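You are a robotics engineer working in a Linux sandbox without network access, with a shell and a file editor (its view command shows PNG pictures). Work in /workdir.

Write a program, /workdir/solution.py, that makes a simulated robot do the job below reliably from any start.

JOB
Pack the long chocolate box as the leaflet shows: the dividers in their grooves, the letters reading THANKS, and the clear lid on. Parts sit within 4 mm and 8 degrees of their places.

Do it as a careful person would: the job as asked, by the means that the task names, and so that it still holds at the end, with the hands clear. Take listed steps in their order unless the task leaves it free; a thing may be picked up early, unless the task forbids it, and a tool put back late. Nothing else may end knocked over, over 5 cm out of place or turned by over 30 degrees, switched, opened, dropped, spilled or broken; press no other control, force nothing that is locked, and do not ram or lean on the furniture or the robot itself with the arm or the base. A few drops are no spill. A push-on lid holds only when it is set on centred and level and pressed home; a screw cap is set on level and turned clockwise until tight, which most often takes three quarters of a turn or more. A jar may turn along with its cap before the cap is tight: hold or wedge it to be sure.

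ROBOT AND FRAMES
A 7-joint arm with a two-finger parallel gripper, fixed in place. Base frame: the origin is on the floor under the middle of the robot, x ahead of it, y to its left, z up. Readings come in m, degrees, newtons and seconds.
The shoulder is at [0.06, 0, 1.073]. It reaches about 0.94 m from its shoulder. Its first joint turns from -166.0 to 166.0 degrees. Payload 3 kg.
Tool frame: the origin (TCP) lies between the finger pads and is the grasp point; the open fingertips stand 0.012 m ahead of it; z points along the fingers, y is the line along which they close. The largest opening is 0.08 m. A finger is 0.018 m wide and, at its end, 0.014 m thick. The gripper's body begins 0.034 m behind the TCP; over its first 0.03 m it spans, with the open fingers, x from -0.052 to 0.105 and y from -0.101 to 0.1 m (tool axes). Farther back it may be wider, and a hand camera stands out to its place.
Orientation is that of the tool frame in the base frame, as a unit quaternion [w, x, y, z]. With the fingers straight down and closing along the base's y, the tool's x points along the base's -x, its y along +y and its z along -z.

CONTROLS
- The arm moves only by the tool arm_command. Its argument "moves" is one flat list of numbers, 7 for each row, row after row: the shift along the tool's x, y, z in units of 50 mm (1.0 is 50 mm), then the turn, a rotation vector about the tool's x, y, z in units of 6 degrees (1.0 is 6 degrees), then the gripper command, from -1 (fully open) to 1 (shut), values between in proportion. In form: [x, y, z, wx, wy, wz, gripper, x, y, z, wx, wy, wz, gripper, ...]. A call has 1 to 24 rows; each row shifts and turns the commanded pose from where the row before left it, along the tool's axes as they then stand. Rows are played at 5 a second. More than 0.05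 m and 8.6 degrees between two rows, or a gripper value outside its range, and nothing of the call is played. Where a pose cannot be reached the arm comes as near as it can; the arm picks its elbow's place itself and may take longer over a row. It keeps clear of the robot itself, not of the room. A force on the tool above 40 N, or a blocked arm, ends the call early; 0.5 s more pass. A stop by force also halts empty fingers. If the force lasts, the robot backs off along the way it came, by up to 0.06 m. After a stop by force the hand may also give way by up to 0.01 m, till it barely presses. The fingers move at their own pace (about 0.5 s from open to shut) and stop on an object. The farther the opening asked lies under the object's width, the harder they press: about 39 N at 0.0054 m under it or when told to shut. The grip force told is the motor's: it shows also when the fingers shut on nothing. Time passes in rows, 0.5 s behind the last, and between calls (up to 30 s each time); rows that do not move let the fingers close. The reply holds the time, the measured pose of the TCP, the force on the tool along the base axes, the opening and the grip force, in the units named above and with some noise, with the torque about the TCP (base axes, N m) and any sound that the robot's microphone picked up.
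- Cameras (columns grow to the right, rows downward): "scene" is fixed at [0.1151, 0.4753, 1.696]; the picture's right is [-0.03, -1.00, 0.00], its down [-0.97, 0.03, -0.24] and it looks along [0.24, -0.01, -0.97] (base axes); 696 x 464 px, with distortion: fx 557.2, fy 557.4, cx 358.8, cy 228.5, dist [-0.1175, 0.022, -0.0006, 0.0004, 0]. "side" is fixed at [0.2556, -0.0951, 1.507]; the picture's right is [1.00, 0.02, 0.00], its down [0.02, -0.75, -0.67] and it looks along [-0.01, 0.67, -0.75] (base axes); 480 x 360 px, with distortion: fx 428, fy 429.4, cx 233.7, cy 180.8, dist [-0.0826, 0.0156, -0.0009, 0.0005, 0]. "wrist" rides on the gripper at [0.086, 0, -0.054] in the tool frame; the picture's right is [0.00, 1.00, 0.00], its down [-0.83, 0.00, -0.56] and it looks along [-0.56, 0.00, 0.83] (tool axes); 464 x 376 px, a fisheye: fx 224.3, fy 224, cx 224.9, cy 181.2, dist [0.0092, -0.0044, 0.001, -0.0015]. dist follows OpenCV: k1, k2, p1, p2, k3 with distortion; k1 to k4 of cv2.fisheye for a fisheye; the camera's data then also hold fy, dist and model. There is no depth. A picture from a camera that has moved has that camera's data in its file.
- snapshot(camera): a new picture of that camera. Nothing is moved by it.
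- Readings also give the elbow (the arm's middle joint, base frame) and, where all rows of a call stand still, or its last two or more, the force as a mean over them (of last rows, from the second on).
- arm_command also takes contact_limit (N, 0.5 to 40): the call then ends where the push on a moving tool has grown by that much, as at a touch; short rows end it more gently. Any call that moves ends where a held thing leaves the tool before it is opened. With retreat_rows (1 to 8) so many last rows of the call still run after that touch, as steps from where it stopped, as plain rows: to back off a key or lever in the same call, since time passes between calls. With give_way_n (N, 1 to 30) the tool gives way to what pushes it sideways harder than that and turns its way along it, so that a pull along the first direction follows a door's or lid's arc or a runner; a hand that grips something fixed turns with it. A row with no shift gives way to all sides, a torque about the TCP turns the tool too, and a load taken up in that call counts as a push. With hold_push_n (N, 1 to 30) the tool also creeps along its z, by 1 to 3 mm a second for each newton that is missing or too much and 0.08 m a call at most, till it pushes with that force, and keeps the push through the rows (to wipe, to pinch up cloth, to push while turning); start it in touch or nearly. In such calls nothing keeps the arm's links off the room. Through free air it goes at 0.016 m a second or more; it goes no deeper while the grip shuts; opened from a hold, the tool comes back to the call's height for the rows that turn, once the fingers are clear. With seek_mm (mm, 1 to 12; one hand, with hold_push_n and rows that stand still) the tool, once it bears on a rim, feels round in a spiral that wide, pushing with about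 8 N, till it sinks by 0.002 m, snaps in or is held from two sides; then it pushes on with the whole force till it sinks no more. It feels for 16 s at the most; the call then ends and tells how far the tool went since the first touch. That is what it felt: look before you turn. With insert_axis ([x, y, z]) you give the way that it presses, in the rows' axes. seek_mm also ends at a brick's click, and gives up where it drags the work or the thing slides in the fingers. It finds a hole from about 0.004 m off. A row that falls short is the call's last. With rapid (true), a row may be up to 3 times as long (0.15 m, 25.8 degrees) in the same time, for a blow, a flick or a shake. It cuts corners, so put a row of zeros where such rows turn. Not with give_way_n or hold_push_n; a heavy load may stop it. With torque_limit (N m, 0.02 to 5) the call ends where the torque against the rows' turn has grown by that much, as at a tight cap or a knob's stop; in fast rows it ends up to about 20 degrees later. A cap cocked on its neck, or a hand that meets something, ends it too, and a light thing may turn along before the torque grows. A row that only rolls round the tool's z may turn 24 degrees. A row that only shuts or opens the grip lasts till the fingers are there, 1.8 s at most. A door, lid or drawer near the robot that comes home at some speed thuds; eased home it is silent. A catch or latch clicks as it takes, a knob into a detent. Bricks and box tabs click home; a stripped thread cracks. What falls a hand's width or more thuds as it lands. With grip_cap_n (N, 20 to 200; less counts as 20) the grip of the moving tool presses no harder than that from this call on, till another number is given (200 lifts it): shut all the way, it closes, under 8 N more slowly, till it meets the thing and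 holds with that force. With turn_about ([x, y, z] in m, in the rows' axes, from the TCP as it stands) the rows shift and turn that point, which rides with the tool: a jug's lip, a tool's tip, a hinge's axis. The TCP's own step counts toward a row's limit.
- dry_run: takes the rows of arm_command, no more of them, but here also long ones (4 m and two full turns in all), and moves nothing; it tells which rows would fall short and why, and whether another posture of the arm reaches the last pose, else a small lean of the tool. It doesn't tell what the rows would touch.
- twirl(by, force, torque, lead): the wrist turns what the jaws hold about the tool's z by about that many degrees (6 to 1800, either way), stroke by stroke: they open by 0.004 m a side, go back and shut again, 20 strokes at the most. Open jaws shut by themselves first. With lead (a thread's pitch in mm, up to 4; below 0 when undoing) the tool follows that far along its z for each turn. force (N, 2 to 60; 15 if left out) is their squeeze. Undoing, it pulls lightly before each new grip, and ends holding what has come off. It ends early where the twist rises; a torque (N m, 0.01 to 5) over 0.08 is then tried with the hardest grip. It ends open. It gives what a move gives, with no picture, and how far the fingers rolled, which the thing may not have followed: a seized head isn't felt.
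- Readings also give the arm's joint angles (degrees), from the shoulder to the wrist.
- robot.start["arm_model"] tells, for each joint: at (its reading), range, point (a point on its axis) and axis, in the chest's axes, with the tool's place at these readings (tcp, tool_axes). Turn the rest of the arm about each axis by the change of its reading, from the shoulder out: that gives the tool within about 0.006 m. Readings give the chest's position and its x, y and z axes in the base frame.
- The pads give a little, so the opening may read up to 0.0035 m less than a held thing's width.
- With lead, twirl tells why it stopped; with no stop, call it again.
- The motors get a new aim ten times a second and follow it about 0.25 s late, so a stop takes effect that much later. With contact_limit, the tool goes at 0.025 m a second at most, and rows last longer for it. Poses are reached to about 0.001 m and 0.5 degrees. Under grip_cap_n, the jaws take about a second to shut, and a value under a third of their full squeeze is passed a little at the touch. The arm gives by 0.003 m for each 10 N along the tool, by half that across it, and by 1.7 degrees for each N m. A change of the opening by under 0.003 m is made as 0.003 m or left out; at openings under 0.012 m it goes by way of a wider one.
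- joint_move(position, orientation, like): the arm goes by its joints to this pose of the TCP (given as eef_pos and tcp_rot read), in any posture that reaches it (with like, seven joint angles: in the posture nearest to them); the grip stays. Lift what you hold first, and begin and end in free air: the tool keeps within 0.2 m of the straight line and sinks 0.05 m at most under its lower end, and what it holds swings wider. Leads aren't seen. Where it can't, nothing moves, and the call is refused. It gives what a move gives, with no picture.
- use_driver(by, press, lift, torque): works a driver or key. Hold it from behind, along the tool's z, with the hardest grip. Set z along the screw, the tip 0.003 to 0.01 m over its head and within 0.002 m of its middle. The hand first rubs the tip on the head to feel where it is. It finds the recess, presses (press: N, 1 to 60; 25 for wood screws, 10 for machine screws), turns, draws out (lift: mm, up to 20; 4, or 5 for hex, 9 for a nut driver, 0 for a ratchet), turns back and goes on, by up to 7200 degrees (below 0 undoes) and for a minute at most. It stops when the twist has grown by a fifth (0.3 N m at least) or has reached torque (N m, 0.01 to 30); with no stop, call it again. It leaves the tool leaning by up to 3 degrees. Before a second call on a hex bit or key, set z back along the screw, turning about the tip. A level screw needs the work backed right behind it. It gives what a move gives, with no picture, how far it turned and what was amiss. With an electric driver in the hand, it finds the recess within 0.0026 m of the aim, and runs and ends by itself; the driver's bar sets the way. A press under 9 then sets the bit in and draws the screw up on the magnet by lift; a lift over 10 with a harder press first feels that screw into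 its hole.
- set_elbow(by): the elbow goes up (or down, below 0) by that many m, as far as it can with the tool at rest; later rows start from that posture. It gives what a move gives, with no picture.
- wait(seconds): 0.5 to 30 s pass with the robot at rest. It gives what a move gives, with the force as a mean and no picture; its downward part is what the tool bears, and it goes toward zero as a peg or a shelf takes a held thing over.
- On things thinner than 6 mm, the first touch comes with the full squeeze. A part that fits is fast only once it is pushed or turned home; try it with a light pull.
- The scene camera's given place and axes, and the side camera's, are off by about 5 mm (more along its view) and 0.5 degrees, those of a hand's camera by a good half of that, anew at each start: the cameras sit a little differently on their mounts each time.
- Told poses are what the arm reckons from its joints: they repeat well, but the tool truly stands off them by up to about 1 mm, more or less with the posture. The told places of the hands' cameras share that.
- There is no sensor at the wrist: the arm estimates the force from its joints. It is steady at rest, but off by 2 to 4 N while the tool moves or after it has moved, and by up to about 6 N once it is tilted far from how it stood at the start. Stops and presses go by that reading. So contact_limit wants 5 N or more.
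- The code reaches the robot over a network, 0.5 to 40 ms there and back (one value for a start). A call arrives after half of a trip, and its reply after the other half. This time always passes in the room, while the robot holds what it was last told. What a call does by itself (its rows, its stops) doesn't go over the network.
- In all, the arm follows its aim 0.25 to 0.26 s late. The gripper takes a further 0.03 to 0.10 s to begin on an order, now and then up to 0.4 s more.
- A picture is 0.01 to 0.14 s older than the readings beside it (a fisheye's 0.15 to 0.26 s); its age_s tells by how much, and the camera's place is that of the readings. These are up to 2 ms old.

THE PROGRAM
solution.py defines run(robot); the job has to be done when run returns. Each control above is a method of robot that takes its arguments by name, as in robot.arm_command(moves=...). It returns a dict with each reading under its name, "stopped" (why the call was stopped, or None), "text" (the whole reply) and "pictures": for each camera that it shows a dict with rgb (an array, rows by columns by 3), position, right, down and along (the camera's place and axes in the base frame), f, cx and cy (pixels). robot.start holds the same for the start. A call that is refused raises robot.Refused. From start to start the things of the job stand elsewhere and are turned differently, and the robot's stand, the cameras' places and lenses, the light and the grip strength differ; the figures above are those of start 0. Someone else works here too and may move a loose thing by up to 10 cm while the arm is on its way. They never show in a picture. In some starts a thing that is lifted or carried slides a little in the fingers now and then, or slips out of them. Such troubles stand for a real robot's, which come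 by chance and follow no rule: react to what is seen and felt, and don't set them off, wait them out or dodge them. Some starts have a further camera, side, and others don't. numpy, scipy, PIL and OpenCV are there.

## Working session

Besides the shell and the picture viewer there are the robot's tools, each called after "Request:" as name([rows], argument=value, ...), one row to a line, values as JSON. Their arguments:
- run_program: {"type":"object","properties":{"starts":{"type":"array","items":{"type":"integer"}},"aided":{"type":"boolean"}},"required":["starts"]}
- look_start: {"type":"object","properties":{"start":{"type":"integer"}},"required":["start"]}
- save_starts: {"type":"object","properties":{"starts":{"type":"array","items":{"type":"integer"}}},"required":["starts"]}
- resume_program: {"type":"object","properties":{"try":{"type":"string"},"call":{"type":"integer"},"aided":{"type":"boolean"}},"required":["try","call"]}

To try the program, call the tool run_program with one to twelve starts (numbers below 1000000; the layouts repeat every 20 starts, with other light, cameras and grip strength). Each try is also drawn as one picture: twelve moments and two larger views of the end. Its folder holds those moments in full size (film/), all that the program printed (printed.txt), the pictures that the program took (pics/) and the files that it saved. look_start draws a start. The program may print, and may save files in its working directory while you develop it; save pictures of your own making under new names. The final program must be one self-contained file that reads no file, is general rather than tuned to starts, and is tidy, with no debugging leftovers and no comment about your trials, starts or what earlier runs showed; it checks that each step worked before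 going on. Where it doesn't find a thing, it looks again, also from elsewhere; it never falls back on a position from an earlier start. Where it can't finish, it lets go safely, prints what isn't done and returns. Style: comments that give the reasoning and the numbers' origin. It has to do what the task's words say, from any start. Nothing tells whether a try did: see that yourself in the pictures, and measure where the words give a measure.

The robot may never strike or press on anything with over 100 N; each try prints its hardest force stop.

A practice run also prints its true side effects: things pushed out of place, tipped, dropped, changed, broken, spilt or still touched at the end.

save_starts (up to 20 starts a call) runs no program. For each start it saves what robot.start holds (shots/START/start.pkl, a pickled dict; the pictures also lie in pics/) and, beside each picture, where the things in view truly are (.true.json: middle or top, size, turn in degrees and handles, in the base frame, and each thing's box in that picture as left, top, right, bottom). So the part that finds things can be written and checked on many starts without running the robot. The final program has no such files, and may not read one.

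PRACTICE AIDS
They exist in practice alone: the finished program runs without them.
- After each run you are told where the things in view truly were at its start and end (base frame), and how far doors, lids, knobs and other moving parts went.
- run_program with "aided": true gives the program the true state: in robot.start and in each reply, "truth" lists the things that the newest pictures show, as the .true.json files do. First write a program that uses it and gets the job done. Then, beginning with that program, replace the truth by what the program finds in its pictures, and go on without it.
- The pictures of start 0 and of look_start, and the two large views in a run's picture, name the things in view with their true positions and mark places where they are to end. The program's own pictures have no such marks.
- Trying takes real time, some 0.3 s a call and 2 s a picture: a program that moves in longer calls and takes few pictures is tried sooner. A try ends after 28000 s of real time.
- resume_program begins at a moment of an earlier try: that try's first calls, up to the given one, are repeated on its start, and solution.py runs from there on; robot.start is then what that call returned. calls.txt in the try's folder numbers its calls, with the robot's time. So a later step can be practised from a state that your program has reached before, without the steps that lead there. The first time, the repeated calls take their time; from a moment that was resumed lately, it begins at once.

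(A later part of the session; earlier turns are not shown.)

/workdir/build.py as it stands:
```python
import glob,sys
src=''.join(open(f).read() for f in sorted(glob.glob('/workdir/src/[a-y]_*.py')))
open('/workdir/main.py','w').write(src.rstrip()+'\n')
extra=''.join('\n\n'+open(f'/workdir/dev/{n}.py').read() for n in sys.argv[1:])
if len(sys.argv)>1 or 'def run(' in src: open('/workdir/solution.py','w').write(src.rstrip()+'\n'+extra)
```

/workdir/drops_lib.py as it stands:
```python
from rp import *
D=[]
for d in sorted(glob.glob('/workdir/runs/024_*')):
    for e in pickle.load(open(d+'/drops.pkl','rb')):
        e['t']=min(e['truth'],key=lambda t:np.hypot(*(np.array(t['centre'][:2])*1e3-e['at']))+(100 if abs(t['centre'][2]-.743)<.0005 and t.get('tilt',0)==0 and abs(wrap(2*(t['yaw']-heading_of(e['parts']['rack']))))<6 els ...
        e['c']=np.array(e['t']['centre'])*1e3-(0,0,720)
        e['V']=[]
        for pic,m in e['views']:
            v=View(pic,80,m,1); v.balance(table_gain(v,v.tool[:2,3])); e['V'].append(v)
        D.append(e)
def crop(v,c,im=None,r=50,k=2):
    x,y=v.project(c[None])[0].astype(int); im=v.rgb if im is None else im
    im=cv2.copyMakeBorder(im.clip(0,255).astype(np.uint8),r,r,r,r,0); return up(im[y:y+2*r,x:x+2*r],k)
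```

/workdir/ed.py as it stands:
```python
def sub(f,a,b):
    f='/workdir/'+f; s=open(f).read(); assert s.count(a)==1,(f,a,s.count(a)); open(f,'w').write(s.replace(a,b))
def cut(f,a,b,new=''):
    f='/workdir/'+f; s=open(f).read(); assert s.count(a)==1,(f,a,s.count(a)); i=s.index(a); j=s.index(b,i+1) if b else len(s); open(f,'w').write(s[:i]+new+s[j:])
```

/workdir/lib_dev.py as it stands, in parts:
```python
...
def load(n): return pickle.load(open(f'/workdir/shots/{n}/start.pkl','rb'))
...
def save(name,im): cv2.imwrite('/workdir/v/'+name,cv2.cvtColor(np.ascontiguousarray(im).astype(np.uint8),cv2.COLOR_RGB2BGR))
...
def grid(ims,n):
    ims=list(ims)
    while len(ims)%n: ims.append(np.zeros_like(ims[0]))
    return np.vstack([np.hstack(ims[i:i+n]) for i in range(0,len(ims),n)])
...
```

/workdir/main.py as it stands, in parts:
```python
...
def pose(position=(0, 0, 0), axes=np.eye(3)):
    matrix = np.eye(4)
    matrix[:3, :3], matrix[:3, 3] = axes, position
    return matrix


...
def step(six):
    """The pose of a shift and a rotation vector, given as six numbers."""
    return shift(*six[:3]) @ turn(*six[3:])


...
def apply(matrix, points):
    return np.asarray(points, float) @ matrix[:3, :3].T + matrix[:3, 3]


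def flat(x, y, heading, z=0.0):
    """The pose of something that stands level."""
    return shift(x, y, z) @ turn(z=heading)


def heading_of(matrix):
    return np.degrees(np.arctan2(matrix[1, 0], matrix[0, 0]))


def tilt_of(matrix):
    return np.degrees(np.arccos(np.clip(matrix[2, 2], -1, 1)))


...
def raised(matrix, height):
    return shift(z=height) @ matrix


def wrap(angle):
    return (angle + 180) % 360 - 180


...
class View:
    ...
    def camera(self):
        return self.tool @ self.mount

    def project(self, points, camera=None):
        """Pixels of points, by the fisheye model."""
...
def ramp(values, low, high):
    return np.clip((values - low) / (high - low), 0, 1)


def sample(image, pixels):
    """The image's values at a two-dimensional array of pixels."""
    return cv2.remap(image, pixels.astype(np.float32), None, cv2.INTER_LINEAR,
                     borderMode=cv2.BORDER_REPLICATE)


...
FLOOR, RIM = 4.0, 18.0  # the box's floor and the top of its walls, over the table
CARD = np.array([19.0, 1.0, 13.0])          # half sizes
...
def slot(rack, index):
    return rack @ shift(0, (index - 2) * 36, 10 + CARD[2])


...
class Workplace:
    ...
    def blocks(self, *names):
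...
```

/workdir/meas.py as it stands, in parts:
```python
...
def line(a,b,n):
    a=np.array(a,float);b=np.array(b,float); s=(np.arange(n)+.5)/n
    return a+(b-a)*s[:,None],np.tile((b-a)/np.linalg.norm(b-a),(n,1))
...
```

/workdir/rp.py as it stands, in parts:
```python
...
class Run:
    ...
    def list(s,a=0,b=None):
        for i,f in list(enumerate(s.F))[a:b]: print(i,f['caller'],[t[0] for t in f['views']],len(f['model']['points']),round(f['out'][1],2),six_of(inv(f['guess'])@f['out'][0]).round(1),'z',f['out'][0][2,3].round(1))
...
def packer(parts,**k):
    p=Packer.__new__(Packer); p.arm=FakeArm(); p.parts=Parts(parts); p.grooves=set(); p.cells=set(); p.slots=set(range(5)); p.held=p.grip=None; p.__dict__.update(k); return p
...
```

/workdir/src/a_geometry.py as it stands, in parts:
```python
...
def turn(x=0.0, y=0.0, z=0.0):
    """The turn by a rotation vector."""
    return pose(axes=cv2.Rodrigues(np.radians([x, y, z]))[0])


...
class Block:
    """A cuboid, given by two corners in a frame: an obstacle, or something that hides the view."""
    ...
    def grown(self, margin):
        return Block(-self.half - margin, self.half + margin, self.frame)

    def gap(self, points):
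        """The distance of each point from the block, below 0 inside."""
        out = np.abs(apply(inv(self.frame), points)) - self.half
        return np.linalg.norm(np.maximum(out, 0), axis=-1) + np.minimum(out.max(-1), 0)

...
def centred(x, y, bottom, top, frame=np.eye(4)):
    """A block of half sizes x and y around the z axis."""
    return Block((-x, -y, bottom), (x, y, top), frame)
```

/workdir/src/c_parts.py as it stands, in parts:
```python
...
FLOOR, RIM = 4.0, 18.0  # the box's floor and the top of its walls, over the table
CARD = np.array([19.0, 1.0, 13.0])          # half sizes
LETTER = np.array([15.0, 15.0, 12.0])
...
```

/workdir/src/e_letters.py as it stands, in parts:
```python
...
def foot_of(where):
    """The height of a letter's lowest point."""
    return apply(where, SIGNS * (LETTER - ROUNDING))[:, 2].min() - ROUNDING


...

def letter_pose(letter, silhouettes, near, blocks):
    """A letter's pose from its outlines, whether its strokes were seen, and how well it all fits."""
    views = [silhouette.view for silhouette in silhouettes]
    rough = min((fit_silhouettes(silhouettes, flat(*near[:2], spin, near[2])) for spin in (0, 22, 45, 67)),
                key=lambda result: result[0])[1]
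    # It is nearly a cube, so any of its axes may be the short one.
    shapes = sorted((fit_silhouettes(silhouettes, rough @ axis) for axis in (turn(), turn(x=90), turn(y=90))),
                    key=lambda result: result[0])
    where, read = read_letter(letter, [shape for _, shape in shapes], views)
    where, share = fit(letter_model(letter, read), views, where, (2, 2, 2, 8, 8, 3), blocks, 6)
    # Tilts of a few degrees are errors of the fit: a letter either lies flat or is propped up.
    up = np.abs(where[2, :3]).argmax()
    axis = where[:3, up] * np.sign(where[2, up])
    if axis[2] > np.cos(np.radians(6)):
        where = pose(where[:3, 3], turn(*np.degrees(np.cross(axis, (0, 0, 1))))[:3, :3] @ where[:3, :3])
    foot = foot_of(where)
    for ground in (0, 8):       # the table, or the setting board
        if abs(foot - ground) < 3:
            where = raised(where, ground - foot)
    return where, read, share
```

View /workdir/v/a.png

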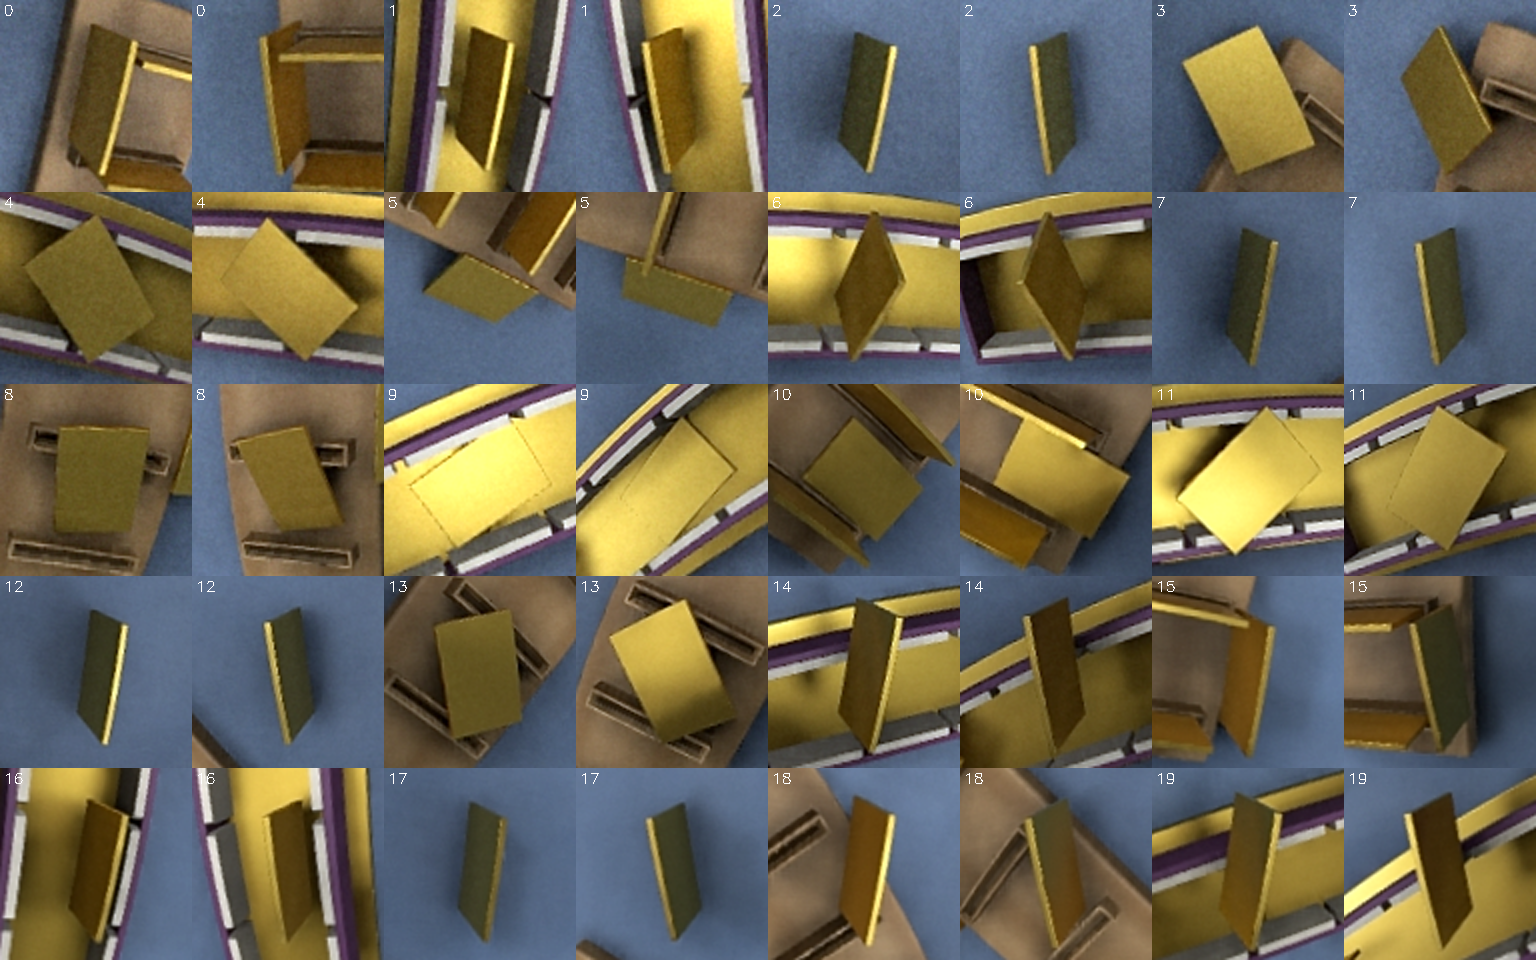

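```bash
cd /workdir && cat > src/e_loose.py <<'E'

# ------------------------------------------------------------------ finding a fallen divider

CARD_CORNERS = CARD * np.array([(1, 0, 1), (-1, 0, 1), (-1, 0, -1), (1, 0, -1)])
SUPPORTS = (0, FLOOR, 8, 10, RIM, 32)       # the heights of table, box, board, rack, rim and lid


def outline_maps(view, blur):
    """A divider mirrors what is around it, so it may be lighter or darker than its ground. Hence
    three maps: the edges, with their angles doubled so that the two sides are alike, and whether
    a pixel's colour could be the gold's at all."""
    down, right = np.gradient(cv2.GaussianBlur(np.log(view.rgb + 20), (0, 0), 0.8), axis=(0, 1))
    edges = np.dstack([(down ** 2 - right ** 2).sum(-1), -2 * (down * right).sum(-1)])
    strength = np.linalg.norm(edges, axis=-1, keepdims=True)
    edges /= np.sqrt(strength + 1e-6) * np.sqrt(strength + 0.03 ** 2)
    gold = ramp(-view.hue[..., 1] - np.maximum(view.hue[..., 0], 0), 0, 0.25)
    edges *= (np.sqrt(strength) / np.sqrt(cv2.dilate(strength, np.ones((3, 3)))[..., None] + 1e-6)) ** 4
    return cv2.GaussianBlur(np.dstack([edges, gold]).astype(np.float32), (0, 0), blur)


def card_scores(middles, axes, views, maps):
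    """How well dividers at these poses suit the pictures: edges all round, and gold within."""
    points = middles[:, None] + np.einsum('nij,kj->nki', axes, CARD_CORNERS)
    along = np.linspace(0.08, 0.92, 6)[:, None]
    sides, gold = 0, 0
    for view, image in zip(views, maps):
        corners = view.project(points)
        ways = np.roll(corners, -1, 1) - corners
        rim = (corners[:, :, None] + along * ways[:, :, None]).reshape(len(points), -1, 2)
        found = sample(image, rim).reshape(-1, 4, len(along), 3).mean(2)
        angles = 2 * np.arctan2(ways[..., 1], ways[..., 0])
        sides += found[..., 0] * np.cos(angles) + found[..., 1] * np.sin(angles)
        gold += sample(image, 0.6 * rim[:, 1::3] + 0.4 * corners.mean(1, keepdims=True))[..., 2].mean(1)
    return (sides.mean(1) + sides.min(1)) / 2 * gold / len(views) ** 2


def find_card(views, near, known):
    """The pose of a divider within 80 mm of a spot, other than the known ones, and its score.
    Many ways to stand, lie or lean are tried by chance, and the best are improved step by step."""
    random, count = np.random.default_rng(0), 30000
    maps, found = [outline_maps(view, 2.5) for view in views], []
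    for _ in range(20):
        lean, tip = random.uniform(-90, 90, (2, count))
        kind = random.integers(6, size=count)
        angles = [random.uniform(0, 180, count), np.choose(kind, (0, 0, 90, lean, 0, 90)), np.choose(kind, (0, 0, 0, 0, tip, 0))]
        axes = Rotation.from_euler('ZXY', np.transpose(angles), degrees=True)
        axes = (axes * Rotation.from_euler('z', ((kind == 5) * lean / 2)[:, None], degrees=True)).as_matrix()
        middles = np.column_stack([near[:2] + random.uniform(-80, 80, (count, 2)),
                                   np.abs(axes[:, 2]) @ CARD + random.choice(SUPPORTS, count)])
        scores = card_scores(middles, axes, views, maps)
        for where in known:
            scores[np.linalg.norm((middles - where[:3, 3]) @ where[:3, :3] / (2, 1, 2), axis=1) < 5] = 0
        best = np.argsort(-scores)[:15]
        found.append((middles[best], axes[best]))
    middles, axes = map(np.concatenate, zip(*found))
    for blur, spread in [(2.5, 2)] * 4 + [(1.5, 1)] * 5 + [(0.8, 0.5)] * 5 + [(0.8, 0.2)] * 4:
        maps = [outline_maps(view, blur) for view in views]
        changes = random.normal(size=(len(middles), 80, 6)) * spread
        changes[:, 0] = 0
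        turns = Rotation.from_rotvec(changes[..., 3:].reshape(-1, 3) / 17).as_matrix().reshape(-1, 80, 3, 3)
        middles, axes = middles[:, None] + changes[..., :3] / 1.5, axes[:, None] @ turns
        scores = card_scores(middles.reshape(-1, 3), axes.reshape(-1, 3, 3), views, maps).reshape(-1, 80)
        best = np.arange(len(scores)), scores.argmax(1)
        middles, axes, scores = middles[best], axes[best], scores[best]
    for where in known:
        scores[np.linalg.norm((middles - where[:3, 3]) @ where[:3, :3] / (2, 1, 2), axis=1) < 5] = 0
    find_card.all = middles, scores
    return pose(middles[scores.argmax()], axes[scores.argmax()]), scores.max()
E
python build.py log; cat > t.py <<'E'
from drops_lib import *
import time
from multiprocessing import Pool
cv2.setNumThreads(1)
def one(i):
    e=D[i]; t=time.time()
    known=[slot(e['parts']['rack'],k) for k in e['slots']]+[flat(*o['c'][:2],o['t']['yaw'],o['c'][2]) for o in D[i//5*5:i]]
    w,s=find_card(e['V'],e['c']+(30,-30,0),known); m,sc=find_card.all
    far=np.linalg.norm(m-e['c'],axis=1)>7
    tl=tilt_of(w)
    return w,f"{i} {e['what']} err {(w[:3,3]-e['c']).round(1)} yaw {wrap(2*(heading_of(w)-e['t']['yaw']))/2:.0f} tilt {min(tl,180-tl):.0f}/{e['t']['tilt']} s {s:.2f} rival {sc[far].max(initial=0):.2f} true {sc[~far].max(initial=0):.2f} {time.time()-t:.0f}s"
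with Pool(4) as P: R=P.map(one,range(len(D)))
for w,t in R: print(t)
pickle.dump([w for w,_ in R],open('v/found.pkl','wb'))
E
nproc; python t.py
```

```text
2
0 rack err [0.5 0.3 0.3] yaw 1 tilt 2/0 s 0.25 rival 0.22 true 0.25 42s
1 box err [ 0.1  0.1 -0.9] yaw 0 tilt 1/0 s 0.29 rival 0.29 true 0.29 42s
2 table err [ 0.4  0.2 -1.4] yaw 0 tilt 1/0 s 0.37 rival 0.28 true 0.37 43s
3 rack err [0.7 0.6 0.5] yaw 1 tilt 69/68 s 0.36 rival 0.26 true 0.36 42s
4 box err [ 73.4 -97.8 -18. ] yaw 50 tilt 22/90 s 0.31 rival 0.31 true 0.30 43s
5 rack err [-0.1  0.4  0.1] yaw 1 tilt 68/115 s 0.32 rival 0.19 true 0.32 43s
6 box err [ 9.4 52.8 -8.8] yaw -50 tilt 61/32 s 0.35 rival 0.35 true 0.28 40s
7 table err [ 0.7  1.4 -2.9] yaw 0 tilt 0/0 s 0.38 rival 0.21 true 0.38 42s
8 rack err [0.  0.2 0.7] yaw -1 tilt 87/93 s 0.32 rival 0.26 true 0.32 42s
9 box err [-28.9 -93.2   1.3] yaw -11 tilt 12/90 s 0.25 rival 0.25 true 0.00 36s
10 rack err [-0.6  0.2  0.2] yaw -0 tilt 89/90 s 0.32 rival 0.23 true 0.32 42s
11 box err [ 41.6  23.1 -11.9] yaw -54 tilt 41/90 s 0.23 rival 0.23 true 0.00 36s
12 table err [-0.6  0.6 -1.9] yaw -0 tilt 1/0 s 0.42 rival 0.20 true 0.42 43s
13 rack err [-0.2 -0.3  0.8] yaw -0 tilt 90/90 s 0.34 rival 0.25 true 0.34 35s
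14 box err [-0.   0.4 -1.2] yaw -1 tilt 0/0 s 0.30 rival 0.24 true 0.30 42s
15 rack err [ 3.4  1.  -3. ] yaw -2 tilt 9/0 s 0.26 rival 0.25 true 0.26 35s
16 box err [ 7.  -6.5 10.8] yaw -10 tilt 36/0 s 0.32 rival 0.32 true 0.32 19s
17 table err [ 0.9  1.1 -1.8] yaw -1 tilt 1/0 s 0.40 rival 0.25 true 0.40 14s
18 rack err [-1.2  1.1 -2.8] yaw 0 tilt 1/0 s 0.27 rival 0.24 true 0.27 15s
19 box err [ 33.7 -78.  -22.5] yaw -66 tilt 35/0 s 0.31 rival 0.31 true 0.30 12s
```

```bash
cd /workdir && sed -n '/^class Block/,/^def centred/p' src/a_geometry.py; cat > src/e_loose.py <<'E'

# ------------------------------------------------------------------ finding a fallen divider

CARD_CORNERS = CARD * np.array([(1, 0, 1), (-1, 0, 1), (-1, 0, -1), (1, 0, -1)])
CARD_FACE = CARD * np.mgrid[-1:1:9j, 0:1, -1:1:7j].reshape(3, -1).T
SUPPORTS = (0, FLOOR, 8, 10, RIM, 32)       # the heights of table, box, board, rack, rim and lid


def outline_map(view, blur):
    """A divider mirrors what is around it, so it may be lighter or darker than its ground. Hence
    three layers: two for the thinned edges, with their angles doubled so that both sides are alike,
    and one for whether a pixel's colour could be the gold's at all."""
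    down, right = np.gradient(cv2.GaussianBlur(np.log(view.rgb + 20), (0, 0), 0.8), axis=(0, 1))
    edges = np.dstack([(down ** 2 - right ** 2).sum(-1), -2 * (down * right).sum(-1)])
    strength = np.linalg.norm(edges, axis=-1) + 1e-6
    thin = (strength / cv2.dilate(strength, np.ones((3, 3)))) ** 2
    edges *= (thin / np.sqrt(strength * (strength + 0.03 ** 2)))[..., None]
    gold = ramp(-view.hue[..., 1] - np.maximum(view.hue[..., 0], 0), 0, 0.25)
    return cv2.GaussianBlur(np.dstack([edges, gold]).astype(np.float32), (0, 0), blur)


def card_scores(cards, views, maps):
    """How well the near faces of dividers at these poses suit the pictures: edges all round, and
    gold within."""
    middles, normals = cards[:, :3, 3], cards[:, :3, 1]
    points = middles[:, None] + CARD_CORNERS @ cards[:, :3, :3].transpose(0, 2, 1)
    along, sides, gold = np.linspace(0.08, 0.92, 6)[:, None], 0, 0
    for view, image in zip(views, maps):
        towards = np.sign(((view.camera[:3, 3] - middles) * normals).sum(1, keepdims=True))
        corners = view.project(points + (CARD[1] * towards * normals)[:, None])
        ways = np.roll(corners, -1, 1) - corners
        rim = (corners[:, :, None] + along * ways[:, :, None]).reshape(len(cards), -1, 2)
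        found = sample(image, rim).reshape(-1, 4, len(along), 3).mean(2)
        angles = 2 * np.arctan2(ways[..., 1], ways[..., 0])
        sides += found[..., 0] * np.cos(angles) + found[..., 1] * np.sin(angles)
        gold += sample(image, 0.6 * rim[:, 1::3] + 0.4 * corners.mean(1, keepdims=True))[..., 2].mean(1)
    return (sides.mean(1) + sides.min(1)) / 2 * gold / len(views) ** 2


def poses(positions, rotations):
    matrices = np.tile(np.eye(4), (len(positions), 1, 1))
    matrices[:, :3, 3], matrices[:, :3, :3] = positions, rotations.as_matrix()
    return matrices


def find_card(views, near, blocks):
    """The likeliest pose of a divider within 80 mm of a spot, and its score. Many ways to stand,
    lie or lean are tried by chance, and the best are improved step by step."""
    # It can't be inside other things, nor be one of the dividers among them.
    cores = [block.grown(1.5 if block.half.min() < 1.1 else -1) for block in blocks] + [centred(2000, 2000, -50, -2)]

    def best_free(cards, scores, count):
        order = np.argsort(-scores)[:400]
        points = cards[order, None, :3, 3] + CARD_FACE @ cards[order, :3, :3].transpose(0, 2, 1)
        clashes = sum((core.gap(points) <= 0).mean(1) for core in cores)
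        order = order[np.argsort(clashes > 0.07, kind='stable')[:count]]
        return cards[order], scores[order]

    random, count, seeds = np.random.default_rng(0), 30000, []
    maps = [outline_map(view, 2.5) for view in views]
    for kind in 4 * ('standing', 'lying', 'leaning on its side', 'leaning on its end', 'on a corner'):
        heading, lean, level = random.uniform(0, 180, count), random.uniform(-90, 90, count), np.zeros(count)
        angles = {'standing': (level, level), 'lying': (level + 90, level), 'leaning on its side': (lean, level),
                  'leaning on its end': (lean, level + 90), 'on a corner': (level, lean / 2)}[kind]
        cards = poses(np.zeros((count, 3)), Rotation.from_euler('ZXY', np.transpose([heading, *angles]), degrees=True))
        cards[:, :2, 3] = near[:2] + random.uniform(-80, 80, (count, 2))
        cards[:, 2, 3] = np.abs(cards[:, 2, :3]) @ CARD + random.choice(SUPPORTS, count)
        seeds.append(best_free(cards, card_scores(cards, views, maps), 15)[0])
    cards = np.concatenate(seeds)
    for blur, spread, rounds in ((2.5, 1.4, 4), (1.5, 0.7, 5), (0.8, 0.35, 5), (0.8, 0.15, 4)):
        maps = [outline_map(view, blur) for view in views]
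        for _ in range(rounds):
            changes = np.vstack([np.zeros(6), random.normal(size=(80, 6)) * spread])
            trials = cards[:, None] @ poses(changes[:, :3], Rotation.from_rotvec(changes[:, 3:] / 12))
            scores = card_scores(trials.reshape(-1, 4, 4), views, maps).reshape(len(cards), -1)
            cards = trials[np.arange(len(cards)), scores.argmax(1)]
    find_card.all = best_free(cards, scores.max(1), 100)
    cards, scores = best_free(cards, scores.max(1), 1)
    return cards[0], scores[0]
E
python build.py log; cat > t.py <<'E'
from drops_lib import *
import time
from multiprocessing import Pool
cv2.setNumThreads(1)
def one(i):
    e=D[i]; t=time.time()
    p=packer(e['parts'],slots=e['slots'])
    B=p.blocks('box','rack','lid')+[centred(16,16,0,25,flat(*p.parts['H'][:2,3],0))]+[Block(-CARD,CARD,flat(*o['c'][:2],o['t']['yaw'],o['c'][2])@turn(x=90*(o['t']['tilt']>45))) for o in D[i//5*5:i]]
    w,s=find_card(e['V'],e['c']+(30,-30,0),B); m,sc=find_card.all; m=m[:,:3,3]
    far=np.linalg.norm(m-e['c'],axis=1)>7
    tl=tilt_of(w)
    return w,f"{i} {e['what']} err {(w[:3,3]-e['c']).round(1)} yaw {wrap(2*(heading_of(w)-e['t']['yaw']))/2:.0f} tilt {min(tl,180-tl):.0f}/{e['t']['tilt']} s {s:.2f} rival {sc[far].max(initial=0):.2f} true {sc[~far].max(initial=0):.2f} {time.time()-t:.0f}s"
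with Pool(2) as P: R=P.map(one,range(len(D)))
for w,t in R: print(t)
pickle.dump([w for w,_ in R],open('v/found.pkl','wb'))
E
OMP_NUM_THREADS=1 python t.py
```

```text
class Block:
    """A cuboid, given by two corners in a frame: an obstacle, or something that hides the view."""

    def __init__(self, low, high, frame=np.eye(4)):
        low, high = np.minimum(low, high), np.maximum(low, high)
        self.frame = frame @ shift(*(low + high) / 2)
        self.half = (high - low) / 2

    def moved(self, matrix):
        return Block(-self.half, self.half, matrix @ self.frame)

    def grown(self, margin):
        return Block(-self.half - margin, self.half + margin, self.frame)

    def gap(self, points):
        """The distance of each point from the block, below 0 inside."""
        out = np.abs(apply(inv(self.frame), points)) - self.half
        return np.linalg.norm(np.maximum(out, 0), axis=-1) + np.minimum(out.max(-1), 0)

    def hides(self, points, eye):
        """Which points are hidden from the eye; those on the visible surface are not."""
        local = inv(self.frame)
        start = apply(local, points)
        ray = apply(local, eye) - start
        ray[np.abs(ray) < 1e-9] = 1e-9
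        a, b = (0.4 - self.half - start) / ray, (self.half - 0.4 - start) / ray
        enter, leave = np.minimum(a, b).max(-1), np.maximum(a, b).min(-1)
        return (leave > np.maximum(enter, 0)) & (enter < 1)

    def surface(self, spacing):
        """Points all over the block's faces."""
        lines = [np.linspace(-h, h, int(np.ceil(2 * h / spacing)) + 1) for h in self.half]
        points = np.stack(np.meshgrid(*lines), -1).reshape(-1, 3)
        return apply(self.frame, points[(np.abs(points) > self.half - 1e-6).any(1)])


def centred(x, y, bottom, top, frame=np.eye(4)):
0 rack err [1.4 0.  1.2] yaw -0 tilt 1/0 s 0.27 rival 0.24 true 0.27 15s
1 box err [ 22.6 -33.3  -2.4] yaw 3 tilt 28/0 s 0.32 rival 0.32 true 0.30 15s
2 table err [ 0.1 -0.1  2.5] yaw -2 tilt 1/0 s 0.33 rival 0.30 true 0.33 14s
3 rack err [ 0.6  1.  -0.5] yaw 0 tilt 69/68 s 0.36 rival 0.22 true 0.36 15s
4 box err [ 1.1 -0.2  0.1] yaw 1 tilt 89/90 s 0.30 rival 0.21 true 0.30 14s
5 rack err [-0.1  0.1 -0.9] yaw 1 tilt 68/115 s 0.32 rival 0.18 true 0.32 14s
6 box err [ 7.5 55.2 -5.2] yaw 82 tilt 43/32 s 0.38 rival 0.38 true 0.00 15s
7 table err [0.1 0.8 0. ] yaw -1 tilt 0/0 s 0.35 rival 0.19 true 0.35 15s
8 rack err [-0.3  0.2 -0.2] yaw -1 tilt 86/93 s 0.32 rival 0.17 true 0.32 16s
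9 box err [10.2 47.5 12. ] yaw -21 tilt 32/90 s 0.22 rival 0.22 true 0.00 15s
10 rack err [-0.7  0.2 -0.7] yaw -1 tilt 89/90 s 0.32 rival 0.22 true 0.32 15s
11 box err [61.9 50.2 -4.9] yaw -38 tilt 33/90 s 0.27 rival 0.27 true 0.24 15s
12 table err [-0.7 -0.2  0.7] yaw -0 tilt 1/0 s 0.40 rival 0.00 true 0.40 18s
13 rack err [-0.2 -0.3 -0.2] yaw -0 tilt 90/90 s 0.34 rival 0.18 true 0.34 17s
14 box err [-0.2  0.9  0.6] yaw -2 tilt 1/0 s 0.28 rival 0.24 true 0.28 19s
15 rack err [ 2.  -0.6 -1.5] yaw 0 tilt 1/0 s 0.25 rival 0.21 true 0.25 17s
16 box err [ 0.1  0.8 -0.6] yaw 0 tilt 0/0 s 0.34 rival 0.32 true 0.34 17s
17 table err [ 0.8  0.3 -0.1] yaw 1 tilt 1/0 s 0.34 rival 0.00 true 0.34 17s
18 rack err [-62.1 -95.2   5.1] yaw -88 tilt 68/0 s 0.31 rival 0.31 true 0.27 20s
19 box err [ 26.9 -71.8 -13.6] yaw -59 tilt 39/0 s 0.31 rival 0.31 true 0.29 19s
```

```bash
cd /workdir && cat > t2.py <<'E'
from drops_lib import *
import sys
W=pickle.load(open('v/found.pkl','rb')); ims=[]
for i in map(int,sys.argv[1:]):
    e=D[i]
    for v in (e['V'][0],e['V'][3]):
        c=(W[i][:3,3]+e['c'])/2
        im=v.rgb.clip(0,255).astype(np.uint8).copy()
        for q in v.project(apply(W[i],CARD_CORNERS)): cv2.circle(im,tuple(q.round().astype(int)),1,(255,0,0),-1)
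        m=outline_map(v,.8); mm=np.dstack([np.linalg.norm(m[...,:2],axis=-1)*500]*2+[m[...,2]*120])
        ims+=[crop(v,c,im,85,2),crop(v,c,mm,85,2)]
save('a.png',grid(ims,4))
E
python t2.py 6 19 18
```

```text
(no output)
```

View /workdir/v/a.png

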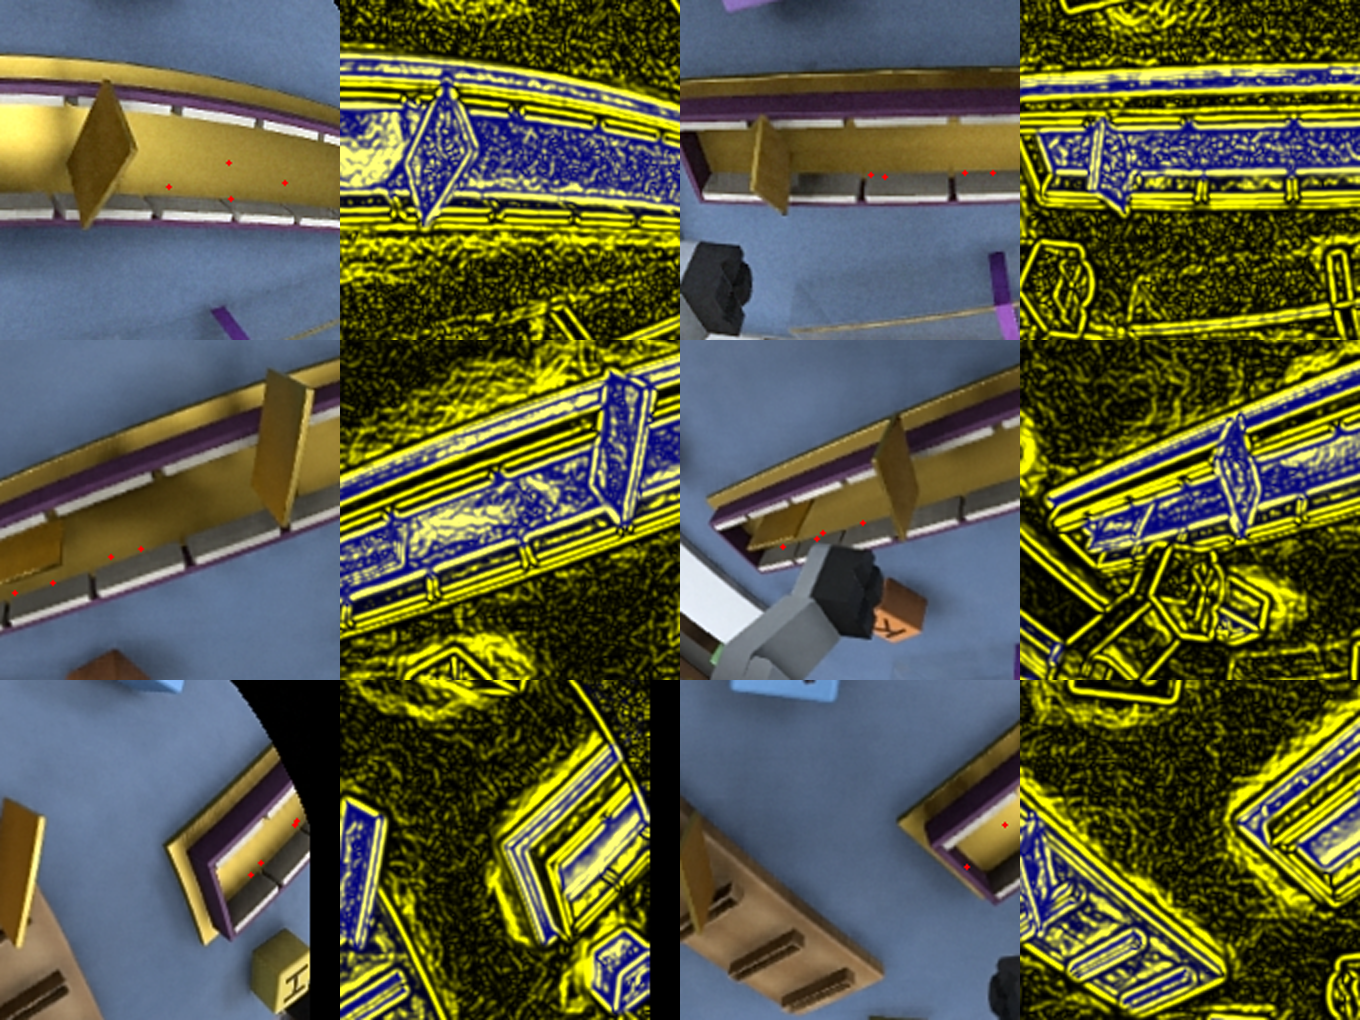

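```bash
cd /workdir && python - <<'E'
from ed import *
f='src/e_loose.py'
cut(f,"    down, right = np.gradient","    gold = ramp(",'''    logs = np.log(view.rgb + 20)
    down, right = np.gradient(cv2.GaussianBlur(logs, (0, 0), 0.8) - cv2.GaussianBlur(logs, (0, 0), 4), axis=(0, 1))
    edges = np.dstack([(down ** 2 - right ** 2).sum(-1), -2 * (down * right).sum(-1)])
    strength = np.linalg.norm(edges, axis=-1) + 1e-6
    thin = (strength / cv2.dilate(strength, np.ones((5, 5)))) ** 0.5
    edges *= (thin / np.sqrt(strength * (strength + 0.04 ** 2)))[..., None]
''')
sub(f,"along, sides, gold = np.linspace(0.08, 0.92, 6)[:, None], 0, 0","along, sides, gold, weights = np.linspace(0.08, 0.92, 6)[:, None], 0, 0, 0.5")
cut(f,"        sides += found","def poses",'''        # Seen edge on, its outline would suit any line.
        area = np.abs(np.linalg.det(ways[:, :2]))
        weight = ramp(area / np.linalg.norm(ways, axis=-1).max(1), 4, 12)
        weights += weight
        sides += weight[:, None] * (found[..., 0] * np.cos(angles) + found[..., 1] * np.sin(angles))
        gold += weight * sample(image, 0.6 * rim[:, 1::3] + 0.4 * corners.mean(1, keepdims=True))[..., 2].mean(1)
    return (sides.mean(1) + sides.min(1)) / 2 / weights * np.sqrt(gold / weights)


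''')
E
python build.py log; OMP_NUM_THREADS=1 python t.py
```

```text
0 rack err [ 1.4 -0.   1.1] yaw -0 tilt 1/0 s 0.29 rival 0.19 true 0.29 21s
1 box err [ 0.9 -0.6  1.2] yaw 0 tilt 1/0 s 0.34 rival 0.25 true 0.34 19s
2 table err [ 0.  -0.3  1.1] yaw -3 tilt 2/0 s 0.36 rival 0.24 true 0.36 20s
3 rack err [ 0.7  1.1 -0. ] yaw -0 tilt 68/68 s 0.39 rival 0.23 true 0.39 19s
4 box err [79.5 54.6 -6.9] yaw 21 tilt 0/90 s 0.37 rival 0.37 true 0.34 19s
5 rack err [ 0.  -0.1 -0.4] yaw 1 tilt 68/115 s 0.33 rival 0.22 true 0.33 19s
6 box err [-12.8  37.8  -4.4] yaw 77 tilt 38/32 s 0.25 rival 0.25 true 0.00 24s
7 table err [-0.1  0.9  1.1] yaw -1 tilt 2/0 s 0.39 rival 0.00 true 0.39 21s
8 rack err [ 0.   0.3 -0.4] yaw -0 tilt 88/93 s 0.35 rival 0.29 true 0.35 18s
9 box err [   0.9 -109.1    9.3] yaw 7 tilt 72/90 s 0.20 rival 0.20 true 0.00 21s
10 rack err [-0.5  0.2 -0.8] yaw -0 tilt 89/90 s 0.36 rival 0.23 true 0.36 19s
11 box err [-0.4  0.7 -0.2] yaw -0 tilt 88/90 s 0.28 rival 0.22 true 0.28 20s
12 table err [-0.7 -0.3  0.7] yaw -0 tilt 1/0 s 0.42 rival 0.00 true 0.42 19s
13 rack err [-0.2 -0.3 -0.2] yaw 0 tilt 89/90 s 0.36 rival 0.20 true 0.36 18s
14 box err [-0.1  0.9  0.3] yaw -2 tilt 1/0 s 0.32 rival 0.22 true 0.32 14s
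15 rack err [ 1.4 -1.  -2.6] yaw 2 tilt 3/0 s 0.30 rival 0.00 true 0.30 18s
16 box err [ 0.1  0.7 -0.7] yaw -0 tilt 1/0 s 0.38 rival 0.22 true 0.38 20s
17 table err [ 0.8  0.2 -0.3] yaw 1 tilt 1/0 s 0.40 rival 0.00 true 0.40 19s
18 rack err [-0.6  0.5 -0.6] yaw 0 tilt 1/0 s 0.29 rival 0.22 true 0.29 16s
19 box err [ 0.8 -0.2  0.2] yaw -2 tilt 2/0 s 0.33 rival 0.24 true 0.33 15s
```

```bash
cd /workdir && python - <<'E'
from ed import *
f='src/e_loose.py'
sub(f,"SUPPORTS = (0, FLOOR, 8, 10, RIM, 32)       # the heights of table, box, board, rack, rim and lid\n","")
cut(f,"def poses(",None,'''def poses(positions, rotations):
    matrices = np.tile(np.eye(4), (len(positions), 1, 1))
    matrices[:, :3, 3], matrices[:, :3, :3] = positions, rotations.as_matrix()
    return matrices


class Relief:
    """The height of the known things around a spot, mm by mm."""

    def __init__(self, blocks, near):
        self.origin = near[:2] - 150
        grid = np.mgrid[0:300, 0:300, 0:1].reshape(3, 300, 300).transpose(1, 2, 0) + (*self.origin, 0)
        self.heights = np.zeros((300, 300))
        for block in blocks:        # a card may touch a wall without being on top of it
            middle = block.frame[2, 3]
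            self.heights = np.maximum(self.heights, (block.gap(grid + (0, 0, middle)) < -0.5) * (middle + block.half[2]))

    def clearances(self, cards):
        """How high the points of each divider's face are over what lies under them."""
        points = cards[:, None, :3, 3] + CARD_FACE @ cards[:, :3, :3].transpose(0, 2, 1)
        cells = np.clip(points[..., :2] - self.origin + 0.5, 0, 299).astype(int)
        return points[..., 2] - np.abs(cards[:, 2, 1:2]) * CARD[1] - self.heights[cells[..., 0], cells[..., 1]]


def find_card(views, near, blocks, others):
    """The likeliest pose of a divider within 80 mm of a spot, apart from the others, and its score.
    Many ways to stand, lie or lean on the blocks are tried by chance, and the best are improved."""
    relief, random, count, seeds = Relief(blocks, near), np.random.default_rng(0), 30000, []

    def scores_of(cards):
        scores = card_scores(cards, views, maps)
        for other in others:
            scores[centred(14, 4.5, -9, 9, other).gap(cards[:, :3, 3]) < 0] = 0
        return scores

    maps = [outline_map(view, 2.5) for view in views]
    for stance in 3 * list(STANCES):
        angles = random.uniform((0, *stance[0]), (180, *stance[1]), (count, 3))
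        cards = poses(np.zeros((count, 3)), Rotation.from_euler('ZXY', angles, degrees=True))
        cards[:, :2, 3] = near[:2] + random.uniform(-80, 80, (count, 2))
        cards[:, 2, 3] = random.choice((0, 0, 0, BOARD), count) - relief.clearances(cards).min(1)
        seeds.append(cards[np.argsort(-scores_of(cards))[:16]])
    cards = np.concatenate(seeds)
    for blur, spread, rounds in ((2.5, 1.4, 4), (1.5, 0.7, 5), (0.8, 0.35, 5), (0.8, 0.15, 4)):
        maps = [outline_map(view, blur) for view in views]
        for _ in range(rounds):
            changes = np.vstack([np.zeros(6), random.normal(size=(80, 6)) * spread])
            trials = cards[:, None] @ poses(changes[:, :3], Rotation.from_rotvec(changes[:, 3:] / 12))
            scores = scores_of(trials.reshape(-1, 4, 4)).reshape(len(cards), -1)
            cards = trials[np.arange(len(cards)), scores.argmax(1)]
    scores = scores.max(1) * ((relief.clearances(cards) < -2.5).mean(1) < 0.1)
    find_card.all = cards, scores
    card = cards[scores.argmax()]
    card = squared(card if card[2, 2] > 0 else card @ turn(x=180))
    return grounded(card, relief.clearances(card[None]).min()), scores.max()
''')
sub(f,"CARD_FACE =",'''# The ranges of a fallen divider's turns about its length and then its normal: it stands, lies,
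# leans with a long or a short edge down, or stands on a corner.
STANCES = (((0, 0), (0, 0)), ((90, 0), (90, 0)), ((-90, 0), (90, 0)), ((-90, 90), (90, 90)), ((0, -45), (0, 45)))
CARD_FACE =''')
sub('src/c_parts.py',"CARD = np.array","BOARD = 8.0             # the thickness of the setting board\nCARD = np.array")
f='src/e_letters.py'
cut(f,"    # Tilts of a few degrees",None,'''    where = squared(where)
    return grounded(where, foot_of(where)), read, share
''')
sub(f,"def letter_pose(",'''def squared(where):
    """Tilts of a few degrees are errors of the fit: a part either rests on a face or is propped up."""
    up = np.abs(where[2, :3]).argmax()
    axis = where[:3, up] * np.sign(where[2, up])
    if axis[2] < np.cos(np.radians(6)):
        return where
    return pose(where[:3, 3], turn(*np.degrees(np.cross(axis, (0, 0, 1))))[:3, :3] @ where[:3, :3])


def grounded(where, foot):
    """A part that seems a little over or under the ground, or the setting board, rests on it."""
    return next((raised(where, ground - foot) for ground in (0, BOARD) if abs(foot - ground) < 3), where)


def letter_pose(''')
sub('t.py',"+[Block(-CARD,CARD,flat(*o['c'][:2],o['t']['yaw'],o['c'][2])@turn(x=90*(o['t']['tilt']>45))) for o in D[i//5*5:i]]","; O=[slot(p.parts['rack'],k) for k in p.slots]+[flat(*o['c'][:2],o['t']['yaw'],o['c'][2])@turn(x=90*(o['t']['tilt']>45)) for o in D[i//5*5:i]]")
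sub('t.py',"0),B)","0),B,O)")
E
python build.py log; OMP_NUM_THREADS=1 python t.py
```

```text
0 rack err [1.5 0.  0.1] yaw -1 tilt 0/0 s 0.29 rival 0.20 true 0.29 23s
1 box err [ 0.8 -0.5 -1. ] yaw 0 tilt 0/0 s 0.34 rival 0.25 true 0.34 22s
2 table err [-0.  -0.2  0. ] yaw -2 tilt 0/0 s 0.36 rival 0.24 true 0.36 17s
3 rack err [ 0.7  1.1 -0.2] yaw -0 tilt 69/68 s 0.39 rival 0.26 true 0.39 23s
4 box err [ 1.2 -0.3 -1. ] yaw -0 tilt 90/90 s 0.34 rival 0.27 true 0.34 19s
5 rack err [-0.1 -0.  -0.1] yaw 1 tilt 68/115 s 0.33 rival 0.20 true 0.33 24s
6 box err [-13.   37.8  -1.3] yaw 76 tilt 39/32 s 0.25 rival 0.25 true 0.00 16s
7 table err [-0.1  0.9  0. ] yaw -1 tilt 0/0 s 0.39 rival 0.21 true 0.39 19s
8 rack err [-0.   0.4 -0.7] yaw -0 tilt 88/93 s 0.35 rival 0.31 true 0.35 17s
9 box err [-14.4  52.1  19.1] yaw -14 tilt 30/90 s 0.21 rival 0.21 true 0.00 21s
10 rack err [-0.5  0.3 -0.8] yaw -0 tilt 90/90 s 0.36 rival 0.27 true 0.36 14s
11 box err [-0.3  0.7 -0. ] yaw -1 tilt 90/90 s 0.28 rival 0.21 true 0.28 15s
12 table err [-0.7 -0.3  0. ] yaw -0 tilt 0/0 s 0.42 rival 0.26 true 0.42 18s
13 rack err [-0.2 -0.3 -0.6] yaw 0 tilt 90/90 s 0.36 rival 0.25 true 0.36 23s
14 box err [-0.1  0.9 -0. ] yaw -2 tilt 0/0 s 0.32 rival 0.21 true 0.32 18s
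15 rack err [ 1.3 -1.  -1.7] yaw 2 tilt 0/0 s 0.30 rival 0.25 true 0.30 19s
16 box err [ 0.2  0.7 -1.8] yaw 0 tilt 0/0 s 0.38 rival 0.23 true 0.38 18s
17 table err [0.7 0.2 0. ] yaw 1 tilt 0/0 s 0.40 rival 0.22 true 0.40 19s
18 rack err [-0.6  0.5 -1. ] yaw 0 tilt 0/0 s 0.29 rival 0.27 true 0.29 18s
19 box err [ 0.8 -0.2 -1.8] yaw -2 tilt 0/0 s 0.33 rival 0.24 true 0.33 18s
```

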